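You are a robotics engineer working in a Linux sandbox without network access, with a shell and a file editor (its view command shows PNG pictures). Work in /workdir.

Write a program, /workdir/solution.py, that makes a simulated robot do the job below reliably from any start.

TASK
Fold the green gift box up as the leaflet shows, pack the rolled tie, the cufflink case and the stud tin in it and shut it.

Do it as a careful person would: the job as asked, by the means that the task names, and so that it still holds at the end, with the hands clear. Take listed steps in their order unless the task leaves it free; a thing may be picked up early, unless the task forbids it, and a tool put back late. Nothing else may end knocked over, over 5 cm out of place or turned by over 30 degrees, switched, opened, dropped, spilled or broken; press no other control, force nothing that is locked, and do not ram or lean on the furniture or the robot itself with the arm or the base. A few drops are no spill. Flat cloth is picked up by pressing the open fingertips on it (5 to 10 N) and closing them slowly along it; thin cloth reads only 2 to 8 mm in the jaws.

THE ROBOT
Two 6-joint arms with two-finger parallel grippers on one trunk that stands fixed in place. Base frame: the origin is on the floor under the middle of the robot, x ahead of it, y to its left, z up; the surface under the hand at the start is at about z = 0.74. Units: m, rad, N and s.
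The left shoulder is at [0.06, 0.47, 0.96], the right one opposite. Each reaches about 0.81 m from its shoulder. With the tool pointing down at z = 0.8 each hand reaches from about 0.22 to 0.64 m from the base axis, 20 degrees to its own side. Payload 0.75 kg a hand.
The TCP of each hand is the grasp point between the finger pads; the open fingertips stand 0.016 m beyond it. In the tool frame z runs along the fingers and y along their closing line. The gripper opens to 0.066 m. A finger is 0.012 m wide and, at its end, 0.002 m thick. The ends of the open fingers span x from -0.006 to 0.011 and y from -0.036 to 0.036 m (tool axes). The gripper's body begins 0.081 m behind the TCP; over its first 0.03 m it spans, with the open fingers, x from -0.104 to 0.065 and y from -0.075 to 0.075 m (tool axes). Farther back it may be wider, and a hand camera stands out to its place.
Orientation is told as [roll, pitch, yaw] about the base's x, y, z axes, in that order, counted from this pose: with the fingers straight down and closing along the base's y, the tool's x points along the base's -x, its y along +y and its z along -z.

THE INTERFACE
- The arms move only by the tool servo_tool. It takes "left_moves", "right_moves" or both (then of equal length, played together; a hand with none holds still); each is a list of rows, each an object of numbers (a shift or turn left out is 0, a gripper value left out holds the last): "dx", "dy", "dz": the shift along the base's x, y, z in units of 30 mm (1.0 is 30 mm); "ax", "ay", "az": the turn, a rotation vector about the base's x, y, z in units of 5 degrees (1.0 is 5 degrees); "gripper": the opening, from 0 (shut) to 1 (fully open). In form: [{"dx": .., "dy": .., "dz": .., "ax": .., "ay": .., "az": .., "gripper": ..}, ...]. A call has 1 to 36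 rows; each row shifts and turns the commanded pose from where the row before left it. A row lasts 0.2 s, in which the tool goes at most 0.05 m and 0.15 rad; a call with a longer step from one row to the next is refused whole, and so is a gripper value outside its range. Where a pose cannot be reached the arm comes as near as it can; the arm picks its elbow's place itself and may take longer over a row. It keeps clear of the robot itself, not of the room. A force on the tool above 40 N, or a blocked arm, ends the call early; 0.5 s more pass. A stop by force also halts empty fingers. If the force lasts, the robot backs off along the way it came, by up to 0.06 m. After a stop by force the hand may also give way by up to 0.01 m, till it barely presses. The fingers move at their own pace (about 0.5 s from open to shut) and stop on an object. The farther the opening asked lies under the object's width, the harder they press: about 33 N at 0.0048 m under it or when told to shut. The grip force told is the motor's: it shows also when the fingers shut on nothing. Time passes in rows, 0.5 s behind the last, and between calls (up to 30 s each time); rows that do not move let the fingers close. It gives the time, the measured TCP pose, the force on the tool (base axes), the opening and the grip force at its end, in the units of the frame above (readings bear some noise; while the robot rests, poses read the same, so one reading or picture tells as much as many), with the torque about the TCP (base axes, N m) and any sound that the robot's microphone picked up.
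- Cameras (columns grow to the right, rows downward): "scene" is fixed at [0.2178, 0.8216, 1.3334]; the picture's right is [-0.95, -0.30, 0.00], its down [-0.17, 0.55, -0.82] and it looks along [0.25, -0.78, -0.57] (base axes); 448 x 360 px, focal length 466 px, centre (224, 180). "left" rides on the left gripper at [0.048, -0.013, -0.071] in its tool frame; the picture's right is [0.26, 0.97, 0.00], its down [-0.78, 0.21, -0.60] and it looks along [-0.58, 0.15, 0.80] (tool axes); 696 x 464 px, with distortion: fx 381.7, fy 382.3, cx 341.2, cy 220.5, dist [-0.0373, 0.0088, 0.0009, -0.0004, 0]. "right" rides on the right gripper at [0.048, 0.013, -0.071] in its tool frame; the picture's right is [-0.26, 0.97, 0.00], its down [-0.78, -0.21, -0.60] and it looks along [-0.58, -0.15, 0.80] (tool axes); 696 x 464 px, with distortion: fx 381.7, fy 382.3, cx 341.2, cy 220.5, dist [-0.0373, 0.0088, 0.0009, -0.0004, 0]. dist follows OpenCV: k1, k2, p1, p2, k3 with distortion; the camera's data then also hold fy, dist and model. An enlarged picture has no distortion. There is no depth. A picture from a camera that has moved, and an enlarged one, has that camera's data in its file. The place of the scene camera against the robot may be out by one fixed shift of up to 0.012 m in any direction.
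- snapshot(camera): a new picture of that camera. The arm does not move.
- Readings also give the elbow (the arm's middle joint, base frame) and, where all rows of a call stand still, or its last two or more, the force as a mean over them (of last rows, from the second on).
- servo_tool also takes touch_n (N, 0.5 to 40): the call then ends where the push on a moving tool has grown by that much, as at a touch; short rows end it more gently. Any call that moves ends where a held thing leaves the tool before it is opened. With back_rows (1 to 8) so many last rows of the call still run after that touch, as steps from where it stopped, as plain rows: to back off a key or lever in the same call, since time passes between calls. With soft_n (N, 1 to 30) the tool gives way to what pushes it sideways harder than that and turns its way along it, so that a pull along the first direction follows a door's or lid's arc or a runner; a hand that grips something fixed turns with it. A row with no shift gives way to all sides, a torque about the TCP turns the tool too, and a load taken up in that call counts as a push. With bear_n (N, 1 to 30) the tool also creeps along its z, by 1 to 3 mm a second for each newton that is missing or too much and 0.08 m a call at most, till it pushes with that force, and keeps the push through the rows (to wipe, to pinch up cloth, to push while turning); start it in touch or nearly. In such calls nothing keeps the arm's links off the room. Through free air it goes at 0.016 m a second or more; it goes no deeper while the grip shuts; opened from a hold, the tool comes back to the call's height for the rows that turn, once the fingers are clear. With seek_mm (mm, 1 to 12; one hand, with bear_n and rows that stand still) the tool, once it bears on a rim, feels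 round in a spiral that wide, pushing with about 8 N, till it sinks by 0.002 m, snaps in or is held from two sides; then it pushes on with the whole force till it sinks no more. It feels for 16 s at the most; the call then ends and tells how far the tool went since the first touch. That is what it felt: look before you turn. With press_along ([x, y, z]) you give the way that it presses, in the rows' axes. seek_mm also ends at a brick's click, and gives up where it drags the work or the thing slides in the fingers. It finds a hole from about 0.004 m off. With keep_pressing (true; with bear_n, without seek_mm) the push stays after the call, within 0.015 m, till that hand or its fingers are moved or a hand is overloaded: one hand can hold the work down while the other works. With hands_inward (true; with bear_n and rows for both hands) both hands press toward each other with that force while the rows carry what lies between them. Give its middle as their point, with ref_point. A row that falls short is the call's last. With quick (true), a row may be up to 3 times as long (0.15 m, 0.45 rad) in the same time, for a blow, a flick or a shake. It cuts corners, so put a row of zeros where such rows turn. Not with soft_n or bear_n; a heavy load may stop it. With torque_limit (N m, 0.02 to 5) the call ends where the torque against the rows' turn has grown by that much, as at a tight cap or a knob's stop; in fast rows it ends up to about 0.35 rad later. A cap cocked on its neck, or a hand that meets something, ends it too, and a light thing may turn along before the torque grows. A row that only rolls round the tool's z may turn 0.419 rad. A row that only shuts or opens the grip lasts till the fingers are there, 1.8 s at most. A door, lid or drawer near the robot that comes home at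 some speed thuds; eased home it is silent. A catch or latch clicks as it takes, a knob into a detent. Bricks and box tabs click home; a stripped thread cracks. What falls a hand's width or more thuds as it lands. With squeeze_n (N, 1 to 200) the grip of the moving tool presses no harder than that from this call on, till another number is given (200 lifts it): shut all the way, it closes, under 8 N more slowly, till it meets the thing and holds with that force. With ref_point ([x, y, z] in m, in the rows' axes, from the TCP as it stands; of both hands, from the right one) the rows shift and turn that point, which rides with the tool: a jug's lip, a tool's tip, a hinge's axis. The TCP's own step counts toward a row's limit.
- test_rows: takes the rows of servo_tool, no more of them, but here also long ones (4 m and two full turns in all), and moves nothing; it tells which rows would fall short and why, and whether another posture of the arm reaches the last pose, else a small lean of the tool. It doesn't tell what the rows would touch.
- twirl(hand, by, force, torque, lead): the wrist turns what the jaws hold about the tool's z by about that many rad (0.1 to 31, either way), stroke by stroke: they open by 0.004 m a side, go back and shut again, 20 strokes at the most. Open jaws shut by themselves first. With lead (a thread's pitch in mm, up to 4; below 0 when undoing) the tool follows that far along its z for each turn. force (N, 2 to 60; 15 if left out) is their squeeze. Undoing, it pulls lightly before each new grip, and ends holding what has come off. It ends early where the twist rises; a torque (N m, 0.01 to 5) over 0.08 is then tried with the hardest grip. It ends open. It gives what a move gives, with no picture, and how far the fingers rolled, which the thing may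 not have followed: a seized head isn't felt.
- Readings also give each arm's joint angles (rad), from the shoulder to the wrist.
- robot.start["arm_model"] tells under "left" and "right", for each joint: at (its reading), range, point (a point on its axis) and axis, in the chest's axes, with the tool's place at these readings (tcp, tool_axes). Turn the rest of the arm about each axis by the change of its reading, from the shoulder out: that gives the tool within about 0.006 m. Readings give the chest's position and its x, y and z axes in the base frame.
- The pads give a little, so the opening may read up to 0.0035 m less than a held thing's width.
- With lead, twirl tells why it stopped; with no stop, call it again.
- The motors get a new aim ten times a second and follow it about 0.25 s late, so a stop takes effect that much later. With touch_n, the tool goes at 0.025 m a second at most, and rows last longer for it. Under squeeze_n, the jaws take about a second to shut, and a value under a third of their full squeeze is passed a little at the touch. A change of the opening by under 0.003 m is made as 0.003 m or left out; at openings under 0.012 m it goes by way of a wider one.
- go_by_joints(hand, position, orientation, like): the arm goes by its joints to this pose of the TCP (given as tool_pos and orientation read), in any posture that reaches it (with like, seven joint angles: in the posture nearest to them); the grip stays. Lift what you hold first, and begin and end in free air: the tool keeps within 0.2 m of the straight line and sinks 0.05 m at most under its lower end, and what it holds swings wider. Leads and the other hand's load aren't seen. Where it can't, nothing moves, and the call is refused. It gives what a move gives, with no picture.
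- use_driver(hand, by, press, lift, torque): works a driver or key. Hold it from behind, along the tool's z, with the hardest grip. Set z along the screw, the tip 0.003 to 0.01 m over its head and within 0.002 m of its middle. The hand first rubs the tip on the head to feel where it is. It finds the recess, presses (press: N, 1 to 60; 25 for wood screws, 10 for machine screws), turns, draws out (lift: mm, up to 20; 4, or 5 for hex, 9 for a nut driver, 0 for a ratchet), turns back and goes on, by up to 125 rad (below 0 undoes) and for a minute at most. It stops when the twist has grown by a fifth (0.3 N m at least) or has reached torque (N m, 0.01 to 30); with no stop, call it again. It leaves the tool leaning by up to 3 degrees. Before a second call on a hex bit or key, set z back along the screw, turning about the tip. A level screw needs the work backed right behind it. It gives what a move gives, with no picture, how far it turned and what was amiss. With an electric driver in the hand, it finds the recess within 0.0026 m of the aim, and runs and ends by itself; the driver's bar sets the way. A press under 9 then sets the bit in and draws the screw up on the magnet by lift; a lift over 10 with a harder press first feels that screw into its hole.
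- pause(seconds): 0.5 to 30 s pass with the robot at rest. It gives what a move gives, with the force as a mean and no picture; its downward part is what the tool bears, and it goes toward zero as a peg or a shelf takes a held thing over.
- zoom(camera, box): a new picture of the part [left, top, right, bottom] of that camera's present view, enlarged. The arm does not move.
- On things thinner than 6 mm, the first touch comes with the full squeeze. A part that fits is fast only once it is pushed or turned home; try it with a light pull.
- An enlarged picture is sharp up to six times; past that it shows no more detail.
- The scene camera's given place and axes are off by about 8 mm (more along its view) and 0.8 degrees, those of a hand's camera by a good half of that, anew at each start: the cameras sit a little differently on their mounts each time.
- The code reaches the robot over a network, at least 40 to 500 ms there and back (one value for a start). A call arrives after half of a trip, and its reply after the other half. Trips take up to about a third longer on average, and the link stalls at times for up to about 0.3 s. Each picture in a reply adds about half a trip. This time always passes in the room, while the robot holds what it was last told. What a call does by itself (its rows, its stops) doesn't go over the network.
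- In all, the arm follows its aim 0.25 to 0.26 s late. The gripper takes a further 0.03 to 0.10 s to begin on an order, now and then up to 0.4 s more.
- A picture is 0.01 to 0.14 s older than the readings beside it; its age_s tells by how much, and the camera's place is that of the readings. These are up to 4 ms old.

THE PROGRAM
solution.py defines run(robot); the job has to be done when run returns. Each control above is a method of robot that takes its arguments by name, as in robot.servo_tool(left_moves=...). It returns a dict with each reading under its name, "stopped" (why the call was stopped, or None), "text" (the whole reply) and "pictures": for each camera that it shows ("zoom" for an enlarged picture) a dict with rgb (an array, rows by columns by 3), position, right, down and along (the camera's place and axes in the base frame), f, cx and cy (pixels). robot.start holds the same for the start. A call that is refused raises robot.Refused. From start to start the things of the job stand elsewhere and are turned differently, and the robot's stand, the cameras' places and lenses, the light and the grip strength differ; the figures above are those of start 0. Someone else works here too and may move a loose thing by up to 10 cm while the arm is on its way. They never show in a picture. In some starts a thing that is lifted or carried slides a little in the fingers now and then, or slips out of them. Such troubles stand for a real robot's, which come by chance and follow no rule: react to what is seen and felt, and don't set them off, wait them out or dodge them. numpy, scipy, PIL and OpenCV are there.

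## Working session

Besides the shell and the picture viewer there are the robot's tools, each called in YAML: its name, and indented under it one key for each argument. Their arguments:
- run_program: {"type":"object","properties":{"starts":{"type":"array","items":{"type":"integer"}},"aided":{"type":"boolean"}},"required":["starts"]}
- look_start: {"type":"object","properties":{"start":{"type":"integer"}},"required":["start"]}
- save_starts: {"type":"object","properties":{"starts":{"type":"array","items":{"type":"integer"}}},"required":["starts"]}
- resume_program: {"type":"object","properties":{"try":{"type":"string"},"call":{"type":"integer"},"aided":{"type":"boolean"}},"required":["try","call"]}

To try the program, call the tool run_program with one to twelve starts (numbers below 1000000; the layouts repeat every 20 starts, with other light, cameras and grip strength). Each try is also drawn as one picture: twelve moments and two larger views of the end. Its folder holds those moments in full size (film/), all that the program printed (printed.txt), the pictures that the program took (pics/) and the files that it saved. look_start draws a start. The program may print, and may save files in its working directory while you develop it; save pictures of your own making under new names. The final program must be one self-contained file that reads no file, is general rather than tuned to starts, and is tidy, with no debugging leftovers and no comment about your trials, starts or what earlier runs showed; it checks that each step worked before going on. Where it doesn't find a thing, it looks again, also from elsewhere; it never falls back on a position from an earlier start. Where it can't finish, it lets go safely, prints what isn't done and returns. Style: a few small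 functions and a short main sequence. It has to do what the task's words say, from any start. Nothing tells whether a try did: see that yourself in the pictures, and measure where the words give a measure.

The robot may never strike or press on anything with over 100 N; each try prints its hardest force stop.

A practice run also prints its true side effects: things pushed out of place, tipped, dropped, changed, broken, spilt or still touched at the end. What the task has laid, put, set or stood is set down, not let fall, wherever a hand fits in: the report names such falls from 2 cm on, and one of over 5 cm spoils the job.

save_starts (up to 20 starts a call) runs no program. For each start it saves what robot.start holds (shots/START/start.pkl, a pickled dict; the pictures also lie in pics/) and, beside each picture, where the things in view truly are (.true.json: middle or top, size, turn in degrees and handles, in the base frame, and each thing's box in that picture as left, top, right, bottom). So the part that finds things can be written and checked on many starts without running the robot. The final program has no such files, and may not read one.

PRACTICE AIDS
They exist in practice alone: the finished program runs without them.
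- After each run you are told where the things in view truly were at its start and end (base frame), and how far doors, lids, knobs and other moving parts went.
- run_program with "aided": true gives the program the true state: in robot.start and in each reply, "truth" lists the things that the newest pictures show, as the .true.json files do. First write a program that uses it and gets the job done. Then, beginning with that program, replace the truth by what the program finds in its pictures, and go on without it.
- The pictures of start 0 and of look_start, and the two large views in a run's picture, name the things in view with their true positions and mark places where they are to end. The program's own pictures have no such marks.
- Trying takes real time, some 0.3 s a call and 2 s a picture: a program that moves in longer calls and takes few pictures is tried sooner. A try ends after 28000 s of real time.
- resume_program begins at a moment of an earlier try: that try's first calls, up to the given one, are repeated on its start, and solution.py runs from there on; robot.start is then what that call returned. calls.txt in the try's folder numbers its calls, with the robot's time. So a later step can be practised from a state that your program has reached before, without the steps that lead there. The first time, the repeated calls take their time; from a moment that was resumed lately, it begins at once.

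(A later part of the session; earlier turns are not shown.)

```bash
cd /workdir
cp -r dev/src dev/src_072; F='s/  */ /g; s/\[ /[/g; s/ s-=.*//'; grep -E '^ *(80[5-9]|81[0-4]) |spot|!!' runs/072_start22/fine.txt | tail -n 24 | sed "$F" | cut -c1-150; for p in "31 404" "31 421" "23 365" "23 400" "32 426" "31 241" "20 349" "23 101" "32 179"; do set -- $p; echo "# $p"; grep -E -B2 "^ *$2 [lr] " runs/072_start$1/fine.txt | sed "$F" | cut -c1-130; done
```

```text
 spot rolled tie [90] [348.2 -289.5] 0 err [0.2 -0.5] z 0.757 tilt 0
 spot rolled tie [742] [348.2 -289.9] 0 err [0.2 -0.9] z 0.757 tilt 0
 !! rolled tie moved 59 to [0.393, -0.251, 0.757] call 744 hand 0.08 away
 spot rolled tie [761] [395.1 -250.1] 0 err [0.1 -1.1] z 0.757 tilt 0
 spot rolled tie [774] [294.1 -33.2] 0 err [2.1 2.8] z 0.76 tilt 0
 spot cufflink case [778] [546.3 -293.4] 0 err [0.3 -3.4] 0 z 0.753 tilt 0
 spot cufflink case [791] [376.4 -34.6] 177 err [2.4 -0.6] -1 z 0.756 tilt 0
 spot stud tin [795] [440.4 -289.4] 0 err [0.4 -1.4] z 0.751 tilt 0
 805 l [-49.4 399.8 271.1] [-52.9 465.7 270.4] w 66.0 F [0.3 0.6 -1.1] | [331. -35. -3.]
 806 r [10.6 -107.8 189.2] [-45.8 -73.9 194.7] w 66.0 F [6.8 11.1 -0.2] | [331. -35. -3.]
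 807 r [10.2 -108.3 189.3] [-46.1 -74.2 195. ] w 66.0 F [7.2 10.4 -1. ] | [331. -35. -3.]
 spot stud tin [808] [335.3 -81. ] 0 err [4.3 5. ] z 0.768 tilt 52
 809 r [9.9 -109.9 183.5] [9.3 -79.9 182.8] w 30.0 F [5.7 8.6 1. ] | [331. -35. -3.]
 810 r [2.5 -105.7 49.4] [2.3 -77.2 50.1] w 28.5 F [-1.3 -3.1 30.1] | [333. -32. -2.]
 811 r [3.6 -84.5 49.9] [3.6 -84.5 49.9] w 0.0 F [-1.7 1.4 22.6] | [333. -32. -3.]
 !! rolled tie moved 15 to [0.298, -0.025, 0.76] call 812 hand 0.10 away
 !! cufflink case moved 17 to [0.381, -0.02, 0.756] call 812 hand 0.10 away
 !! stud tin moved 32 to [0.34, -0.053, 0.766] call 812 hand 0.06 away
 812 r [3. -84.8 50.4] [2.9 -82.7 50.4] w 2.1 F [4.7 7.4 6. ] | [338. -17. -1.]
 813 l [-49.1 382.8 271.4] [-51.4 448.7 270.6] w 66.0 F [-1.1 -1.6 0.7] | [338. -18. -2.]
 814 r [2.8 -86. 175.8] [2.8 -85.4 175.8] w 0.6 F [-0.7 -0.7 -6.6] | [338. -18. -2.]
 !! rolled tie moved 4 to [0.296, -0.032, 0.76] call 838 hand 0.13 away
 !! cufflink case moved 5 to [0.379, -0.028, 0.756] call 838 hand 0.14 away
 !! stud tin moved 5 to [0.337, -0.061, 0.766] call 838 hand 0.10 away
# 31 404
 402 r [-5.4 -198.2 19.3] [-4.5 -132.7 22.3] w 65.5 F [3.6 4.3 1.9] | [342. 2. 0.]
 403 r [-6. -198. -0.2] [-6.1 -134. 2.5] w 64.0 F [-12.9 -14.7 19.1] | [342. 2. 0.]
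 404 r [-4.7 -190.3 0.2] [-4.2 -128. 3.1] w 62.3 F [4.3 6.9 -1.1] | [342. 2. 0.]
# 31 421
 419 l [-1.7 59.1 12.7] [-1.7 59.1 12.7] w 0.0 F [-6.5 7.4 5. ] | [341. 2. 0.]
 420 l [-3.1 59.1 8. ] [-3.1 59.1 8. ] w 0.0 F [-5.4 8.2 14.5] | [341. 2. 0.]
 421 l [-4. 58.2 8.2] [-3.7 58.2 8.2] w 0.3 F [-1.8 0.2 0.6] | [342. 2. 0.]
# 23 365
 363 l [-5.7 59.1 15.2] [-5.7 59.1 15.2] w 0.0 F [-5.6 6.4 5. ] | [342. 7. 3.]
 364 l [-4.8 59.6 8.4] [-4.8 59.6 8.4] w 0.0 F [-7.5 10.7 14.5] | [342. 5. 3.]
 365 l [-5.4 59.3 8.1] [-5.4 59.3 8.1] w 0.0 F [-4.1 3.8 5.7] | [343. 5. 3.]
# 23 400
 398 l [-5.8 60.7 13.9] [-5.8 60.7 13.9] w 0.0 F [-5.8 5.6 6.4] | [341. 6. 2.]
 399 l [-5.3 61. 8.3] [-5.3 61. 8.3] w 0.0 F [-5.6 9.7 15.5] | [341. 5. 2.]
 400 l [-4.6 59.1 9.9] [-4.6 59.1 9.9] w 0.0 F [-0.2 -0.4 1. ] | [341. 4. 2.]
# 32 426
 424 r [5.3 -194.8 22.5] [3.2 -129.3 24.7] w 65.6 F [3.2 3.6 3.9] | [334. 4. 1.]
 425 r [-2.5 -195.7 -0.2] [-1.4 -131.2 2.5] w 64.6 F [0.9 -0.6 24.9] | [334. 4. 1.]
 426 r [-2.2 -191.1 -0.1] [0.3 -125.6 2.8] w 65.6 F [3. 4.7 -0.5] | [334. 4. 1.]
# 31 241
 239 l [18.3 56.4 11.9] [18.3 56.4 11.9] w 0.0 F [-7.4 6.5 4.5] | [389. 50. 5.]
 240 l [17.6 56.2 8. ] [17.6 56.2 8. ] w 0.0 F [-8.3 9.5 9.2] | [389. 50. 5.]
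 241 l [20.4 55.5 8. ] [20.4 55.5 8. ] w 0.0 F [0.7 -1.9 0.4] | [388. 50. 5.]
# 20 349
 347 r [31.5 -132.6 4.4] [-34.4 -132.8 4.3] w 65.9 F [-4.9 -4.8 8.6] | [388. 42. 8.]
 348 r [31.2 -133.6 3.8] [-34.5 -133.6 3.8] w 65.7 F [16. 10.1 30.2] | [388. 43. 8.]
 349 r [31.2 -132.9 4.2] [-34.5 -132.9 4.2] w 65.7 F [-0.5 -1. 2.8] | [388. 42. 8.]
# 23 101
 99 l [-34.1 51.7 5.3] [31.9 50.5 5.5] w 66.1 F [-8. 7. 14.] | [305. 193. 1.] 
 100 l [-33.9 51.7 5.3] [32. 51.3 5.3] w 65.9 F [6.4 -6.3 29.6] | [305. 193. 1.] 
 101 l [-35.3 47.5 5.3] [30.6 46.6 5.4] w 65.9 F [6.2 -9. 1.2] | [316. 144. 1.] 
# 32 179
 177 l [144.4 59.4 107.6] [79. 58.7 115.9] w 65.9 F [-5. 4.4 2.1] | [329. 55. -2.] 
 178 l [143. 63. 6.9] [77.4 62.8 13.2] w 65.9 F [2.1 -3.1 3.4] | [329. 55. -2.] 
 179 l [143.6 62.9 0.2] [79.4 62.1 7.3] w 64.6 F [1. -2.1 6.5] | [329. 55. -2.] 
```

```bash
cd /workdir; wc -l dev/src/*.py
```

```text
   53 dev/src/a_head.py
  162 dev/src/b_arms.py
   99 dev/src/c_card.py
  193 dev/src/d_sight.py
   44 dev/src/e_things.py
  153 dev/src/f_job.py
  117 dev/src/g_things.py
  156 dev/src/h_creases.py
  128 dev/src/i_walls.py
  130 dev/src/j_lid.py
   21 dev/src/z_main.py
 1256 total
```

```bash
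cd /workdir/dev/src; cat a_head.py b_arms.py c_card.py
```

```text
"""Folds the gift box as its leaflet shows, packs the three things and shuts the lid.

Lengths are in mm, angles in degrees unless they are joint angles. The box's own frame has its origin under the
middle of the floor panel, u along the front wall and v toward the lid; '+' and '-' name the sides by their u.
"""
from collections import namedtuple
from contextlib import suppress

import cv2
import numpy as np
from scipy.spatial.transform import Rotation

X, Y, UP = np.eye(3)
TABLE = 740.0
THICK = 3.0
OPEN = 66.0
TIP = 16.0


class Trouble(Exception):
    pass


def unit(vector):
    return np.asarray(vector, float) / np.linalg.norm(vector)


def turn(vector):
    x, y, z = vector
    angle = (x * x + y * y + z * z) ** 0.5 + 1e-12
    K = np.array([[0, -z, y], [z, 0, -x], [-y, x, 0]]) / angle
    return np.eye(3) + np.sin(angle) * K + (1 - np.cos(angle)) * K @ K


def turn_of(R):
    return Rotation.from_matrix(R).as_rotvec()


def about(axis, angle):
    return turn(axis * np.radians(angle))


def sin(angle):
    return np.sin(np.radians(angle))


def cos(angle):
    return np.cos(np.radians(angle))


def bearing(a, b):
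    """The turn about the upright that takes the direction a to b."""
    return np.degrees(np.arctan2(a[0] * b[1] - a[1] * b[0], a[0] * b[0] + a[1] * b[1]))
# ---------------------------------------------------------------- the arms

LIVE = [0, 1, 3, 4, 5, 6]
TRAIL = np.radians([0.2, 1.0, 0.5, 0.3, 0.28, 0.28])
STIFFNESS = np.array([158.0, 200.0, 320.0, 63.0, 110.0, 30.0])
DOWN = np.diag([-1.0, 1.0, -1.0])
EXACT = np.zeros(11)


def hand(closing, way=Y, lean=0):
    """The tool's axes with the fingers pointing down and closing along a level line, then leant toward way."""
    return about(np.cross(UP, way), lean) @ np.c_[np.cross(UP, closing), closing, -UP]


def tips(R, point, opening, finger=0):
    """The waypoint that puts one fingertip (finger -1 or 1), or the middle between the two, at a point."""
    return R, point - R @ [0, finger * opening / 2, TIP], opening


class Arm:
    def __init__(self, side, start):
        model, chest = start['arm_model'][side], np.array(start['chest position'])
        self.side, self.sign = side, 1 if side == 'left' else -1
        self.home, self.range = np.array(model['at'])[LIVE], np.array(model['range'])[LIVE]
        self.points = (np.array(model['point'])[LIVE] + chest) * 1000
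        self.axes = np.array(model['axis'])[LIVE] / np.linalg.norm(np.array(model['axis'])[LIVE], axis=1)[:, None]
        self.tool = Rotation.from_matrix(np.array(model['tool_axes']).T).as_matrix(), (np.array(model['tcp']) + chest) * 1000
        self.errors = EXACT
        self.read(start)
        self.grip = OPEN
        self.let_be()

    def let_be(self):
        self.goal, self.aim, self.sense, self.load = self.q, self.q, np.zeros(6), np.zeros(6)

    def chain(self, q, errors=EXACT):
        """The tool's pose and the joints' points and axes; errors are the joints' offsets, the base's tilt and its shift."""
        R, points, axes = turn([*errors[6:8], 0]), [], []
        t = self.points[1] - R @ self.points[1] + errors[8:]
        for point, axis, angle in zip(self.points, self.axes, q + errors[:6] - self.home):
            points.append(R @ point + t)
            axes.append(R @ axis)
            Q = turn(axis * angle)
            R, t = R @ Q, t + R @ (point - Q @ point)
        return R @ self.tool[0], R @ self.tool[1] + t, np.array(points), np.array(axes)

    def inverse(self, R, p, q, errors=EXACT):
        for _ in range(40):
            Rq, pq, points, axes = self.chain(q, errors)
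            miss = np.r_[(p - pq) / 200, turn_of(R @ Rq.T)]
            if np.abs(miss).max() < 1e-4:
                break
            J = np.c_[np.cross(axes, pq - points) / 200, axes].T
            step = np.linalg.solve(J.T @ J + 1e-4 * np.eye(6), J.T @ miss)
            q = np.clip(q + step / max(1, np.abs(step).max() / 0.4), *self.range.T)
        return q, np.abs(miss).max() < 1e-3

    def read(self, reply):
        R = Rotation.from_euler('xyz', reply[self.side + '_orientation']).as_matrix() @ DOWN
        self.q = self.inverse(R, 1000 * np.array(reply[self.side + '_tool_pos']), np.array(reply[self.side + '_joint angles'])[LIVE])[0]
        self.width = 1000 * reply[self.side + '_gripper_width']

    def pose(self, q=None):
        return self.chain(self.q if q is None else q, self.errors)[:2]

    def solve(self, R, p, seed):
        q, reached = self.inverse(R, p, seed, self.errors)
        return q if reached else None

    def posture(self, R, p, elbow=32):
        """Joint angles for a pose, whichever way round the wrist has to roll; None where it is out of reach.
        The elbow stays bent, since a stretched arm reads its own friction as a great force."""
        for roll in (0, 2.5, -2.5):
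            q = self.solve(R, p, np.r_[self.home[:5], roll])
            if q is not None:
                return q if q[2] > np.radians(elbow) else None

    def inward(self, p):
        return unit((self.points[1] - p) * [1, 1, 0])

    def reaches(self, R, p):
        return self.posture(R, p) is not None

    def near(self, R, p):
        """The point, drawn toward the shoulder as far as the arm needs."""
        for back in range(0, 250, 10):
            if self.posture(R, p + self.inward(p) * back, elbow=38) is not None:
                return p + self.inward(p) * back
        raise Trouble('a pose is out of reach')


class Rig:
    def __init__(self, robot):
        self.robot = robot
        self.left, self.right = self.arms = [Arm(side, robot.start) for side in ('left', 'right')]
        self.clicks = 0

    def play(self, arm, joints, grips, loads=None, **options):
        """Runs through joint waypoints, leading each joint by what its load and its friction take."""
        rows, before, last = [], arm.q, arm.chain(arm.aim)[:2]
        turned, loads = arm.goal + arm.load, np.zeros_like(joints) if loads is None else loads
        for arm.goal, arm.grip, arm.load in zip(joints, grips, loads):
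            q = arm.goal + arm.load
            moved = np.abs(q - turned) > 0.002
            arm.sense, turned = np.where(moved, np.sign(q - turned), arm.sense), np.where(moved, q, turned)
            arm.aim = q + TRAIL * arm.sense
            R, p = arm.chain(arm.aim)[:2]
            step = np.r_[(p - last[1]) / 30, np.degrees(turn_of(R @ last[0].T)) / 5]
            parts = int(max(np.linalg.norm(step[:3]) / 1.6, np.linalg.norm(step[3:]) / 1.65)) + 1
            rows += [dict(zip(('dx', 'dy', 'dz', 'ax', 'ay', 'az', 'gripper'), map(float, (*step / parts, np.clip(arm.grip / OPEN, 0, 1)))))] * parts
            last = R, p
        for i in range(0, len(rows), 36):
            reply = self.robot.servo_tool(**{arm.side + '_moves': rows[i:i + 36]}, **options)
            self.clicks += reply['text'].count('click')
            for each in self.arms:
                each.read(reply)
                if reply['stopped']:
                    each.let_be()
            if reply['stopped'] and 'left the tool' in reply['stopped'] and min(grips) > 0:  # card that the jaws only straddle
                k = min(np.abs(np.array(joints) - arm.q).max(1).argmin() + 1, len(joints) - 1)
                return self.play(arm, joints[k:], grips[k:], loads[k:], **options)
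            if reply['stopped']:
                raise Trouble(reply['stopped'])
        if np.abs(arm.aim - arm.q).max() > 0.3:
            arm.aim = arm.inverse(*last, arm.q)[0]
            arm.goal = arm.aim - TRAIL * arm.sense - arm.load
        elif not arm.load.any():
            arm.aim = np.where((arm.q - before) * arm.sense > 0.006, arm.q + TRAIL * arm.sense, arm.aim)
            arm.goal = arm.aim - TRAIL * arm.sense

    def follow(self, arm, path, pace=8, push=np.zeros(3), finger=0, **options):
        """Moves the tool along straight lines through (R, p, opening) waypoints, pace mm a row,
        bearing with the force push (N) on the fingertips."""
        joints, grips, loads = [arm.goal], [arm.grip], [arm.load]
        for R, p, grip in path:
            (R0, p0), grip0, load0 = arm.pose(joints[-1]), grips[-1], loads[-1]
            end = arm.solve(R, p, joints[-1])
            if end is None:
                raise Trouble('a pose is out of reach')
            _, _, points, axes = arm.chain(end, arm.errors)
            load = np.cross(axes, p + R @ [0, finger * OPEN / 2, TIP] - points) @ push / 1000 / STIFFNESS
            spin = turn_of(R @ R0.T)
            n = int(max(max(np.linalg.norm(p - p0), 100 * np.linalg.norm(spin), abs(grip - grip0) / 2) / pace, np.abs(load - load0).max() / 0.006)) + 1
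            for k in np.arange(1, n + 1) / n:
                joints.append(arm.inverse(turn(spin * k) @ R0, p0 + (p - p0) * k, joints[-1], arm.errors)[0])
                grips.append(grip0 + (grip - grip0) * k)
                loads.append(load0 + (load - load0) * k)
        self.play(arm, joints[1:], grips[1:], loads[1:], **options)

    def clasp(self, arm, grip, rows=4, **options):
        self.play(arm, [arm.goal] * rows, [grip] * rows, [arm.load] * rows, **options)

    def ease(self, arm):
        """Leaves a push to the joints' friction, so that the motors bear only the push itself."""
        arm.sense = np.zeros(6)
        self.clasp(arm, arm.grip, rows=1)

    def swing(self, arm, R, p, grip):
        """Moves by the joints through free air, to a pose or as near to it as the arm reaches."""
        q = arm.posture(R, arm.near(R, p))
        n = int(np.abs(q - arm.goal).max() / 0.07) + 1
        self.play(arm, np.linspace(arm.goal, q, n + 1)[1:], [grip] * n)
# ---------------------------------------------------------------- the card

def mirrored(half):
    return half + [(-u, v) for u, v in half[::-1]]


def blank_panels():
    """name: (parent, a point of the crease, the way from the crease to the free edge, convex outline)"""
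    panels = {
        'floor': (None, (0, -81.5), (0, 1), mirrored([(91.5, -81.5), (91.5, 81.5)])),
        'front': ('floor', (0, -81.5), (0, -1), mirrored([(91.5, -129.7), (91.5, -81.5)])),
        'top': ('front', (0, -129.7), (0, -1), mirrored([(88.5, -136.5), (88.5, -129.7)])),
        'inner': ('top', (0, -136.5), (0, -1), mirrored([(85.6, -183.2), (88.5, -136.5)])),
        'back': ('floor', (0, 81.5), (0, 1), mirrored([(91.5, 81.5), (91.5, 129.5)])),
        'lid': ('back', (0, 129.5), (0, 1), mirrored([(87.5, 129.5), (87.5, 282.8)])),
        'flap': ('lid', (0, 282.8), (0, 1), mirrored([(82, 282.8), (70.3, 322.2)]))}
    for s, n in ((-1, '-'), (1, '+')):
        for name, parent, point, way, outline in (
                ('side', 'floor', (91.5, 0), (1, 0), [(91.5, -80), (139.5, -80), (139.5, 78.3), (91.5, 78.3)]),
                ('front ear', 'side' + n, (0, -78.3), (0, -1),
                 [(94.7, -78.3), (94.7, -138.8), (127.4, -138.8), (137.5, -119), (137.5, -78.3)]),
                ('back ear', 'side' + n, (0, 78.3), (0, 1),
                 [(94.7, 78.3), (94.7, 133), (127.5, 133), (137.5, 113), (137.5, 78.3)]),
                ('wing', 'lid', (86.9, 0), (1, 0),
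                 [(86.9, 135), (98.6, 139.1), (110, 150), (119.3, 164.4), (126.8, 179.5), (126.8, 260.6), (86.9, 276)]),
                ('tab', 'inner', (0, -183.2), (0, -1), [(32, -183.2), (34, -186.1), (65, -186.1), (67, -183.2)])):
            panels[name + n] = (parent, (s * point[0], point[1]), (s * way[0], way[1]), [(s * u, v) for u, v in outline])
    return panels


PANELS = blank_panels()
NAMES = list(PANELS)


def offspring(name):
    """A panel and all that hang on it."""
    return [name] + [each for child in NAMES if PANELS[child][0] == name for each in offspring(child)]


def panel_frames(angles):
    """The turns and shifts that take each panel from its flat place to where the crease angles put it."""
    frames = {None: (np.eye(3), np.zeros(3))}
    for (name, (parent, point, way, _)), angle in zip(PANELS.items(), angles):
        R, hinge = about(np.array([way[1], -way[0], 0]), angle), np.array([*point, THICK / 2])
        frames[name] = frames[parent][0] @ R, frames[parent][0] @ (hinge - R @ hinge) + frames[parent][1]
    return [np.array([frames[name][k] for name in NAMES]) for k in (0, 1)]


def placed(frames, panel, points):
    return np.einsum('nij,nj->ni', frames[0][panel], points) + frames[1][panel]


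def slab(name):
    """A panel as the planes that bound it, and which of them are printed green rather than cut."""
    corners = np.array(PANELS[name][3], float)
    ends = np.roll(corners, -1, 0)
    normals = (ends - corners) @ np.array([[0, -1], [1, 0]])
    normals *= (np.sign(((corners - corners.mean(0)) * normals).sum(1)) / np.linalg.norm(normals, axis=1))[:, None]
    creased = [(np.abs((corners - point) @ way) < 2) & (np.abs((ends - point) @ way) < 2)
               for other, (parent, point, way, _) in PANELS.items() if name in (other, parent) and 'tab' not in other]
    return (np.vstack([np.c_[normals, 0 * normals[:, 0]], UP, -UP]), np.r_[(normals * corners).sum(1), THICK, 0],
            np.r_[np.any(creased + [np.zeros(len(corners), bool)], 0), True, True])


def rim_samples(spacing=5.0):
    """Points along both rims and the middle of every panel's edges: (panel, point, way along the edge)."""
    rows = []
    for i, name in enumerate(NAMES):
        corners = np.array(PANELS[name][3], float)
        for a, b in zip(corners, np.roll(corners, -1, 0)):
            n = int(np.linalg.norm(b - a) / spacing)
            rows += [[i, *(a + (b - a) * (k + 0.5) / n), z, *unit(b - a), 0] for k in range(n) for z in (0, THICK / 2, THICK)]
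    rows = np.array(rows)
    return rows[:, 0].astype(int), rows[:, 1:4], rows[:, 4:]


def face_samples(spacing=20):
    """Points spread over the panels: (panel, point)."""
    grid = np.array([(u, v, THICK / 2) for u in range(-130, 131, spacing) for v in range(-175, 320, spacing)])
    panel, spot = np.nonzero([(grid @ normals.T < offsets).all(1) for normals, offsets, _ in SLABS])
    return panel, grid[spot]


SLABS = [slab(name) for name in NAMES]
RIM_PANEL, RIM_POINT, RIM_ALONG = rim_samples()
FACE_PANEL, FACE_POINT = face_samples()


def cast(frames, origin, rays):
    """How far each ray goes till it meets the card, and whether the card is green there."""
    depth, green = np.full(len(rays), np.inf), np.zeros(len(rays), bool)
    for R, t, (normals, offsets, printed) in zip(*frames, SLABS):
        rate = normals @ R.T @ rays.T + 1e-12
        at = (offsets + 0.1 - normals @ R.T @ (origin - t))[:, None] / rate
        entering = np.where(rate < 0, at, -np.inf)
        near = entering.max(0)
        hit = np.flatnonzero((near < np.where(rate > 0, at, np.inf).min(0)) & (near > 0) & (near < depth))
        depth[hit], green[hit] = near[hit], printed[entering[:, hit].argmax(0)]
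    return depth, green
```

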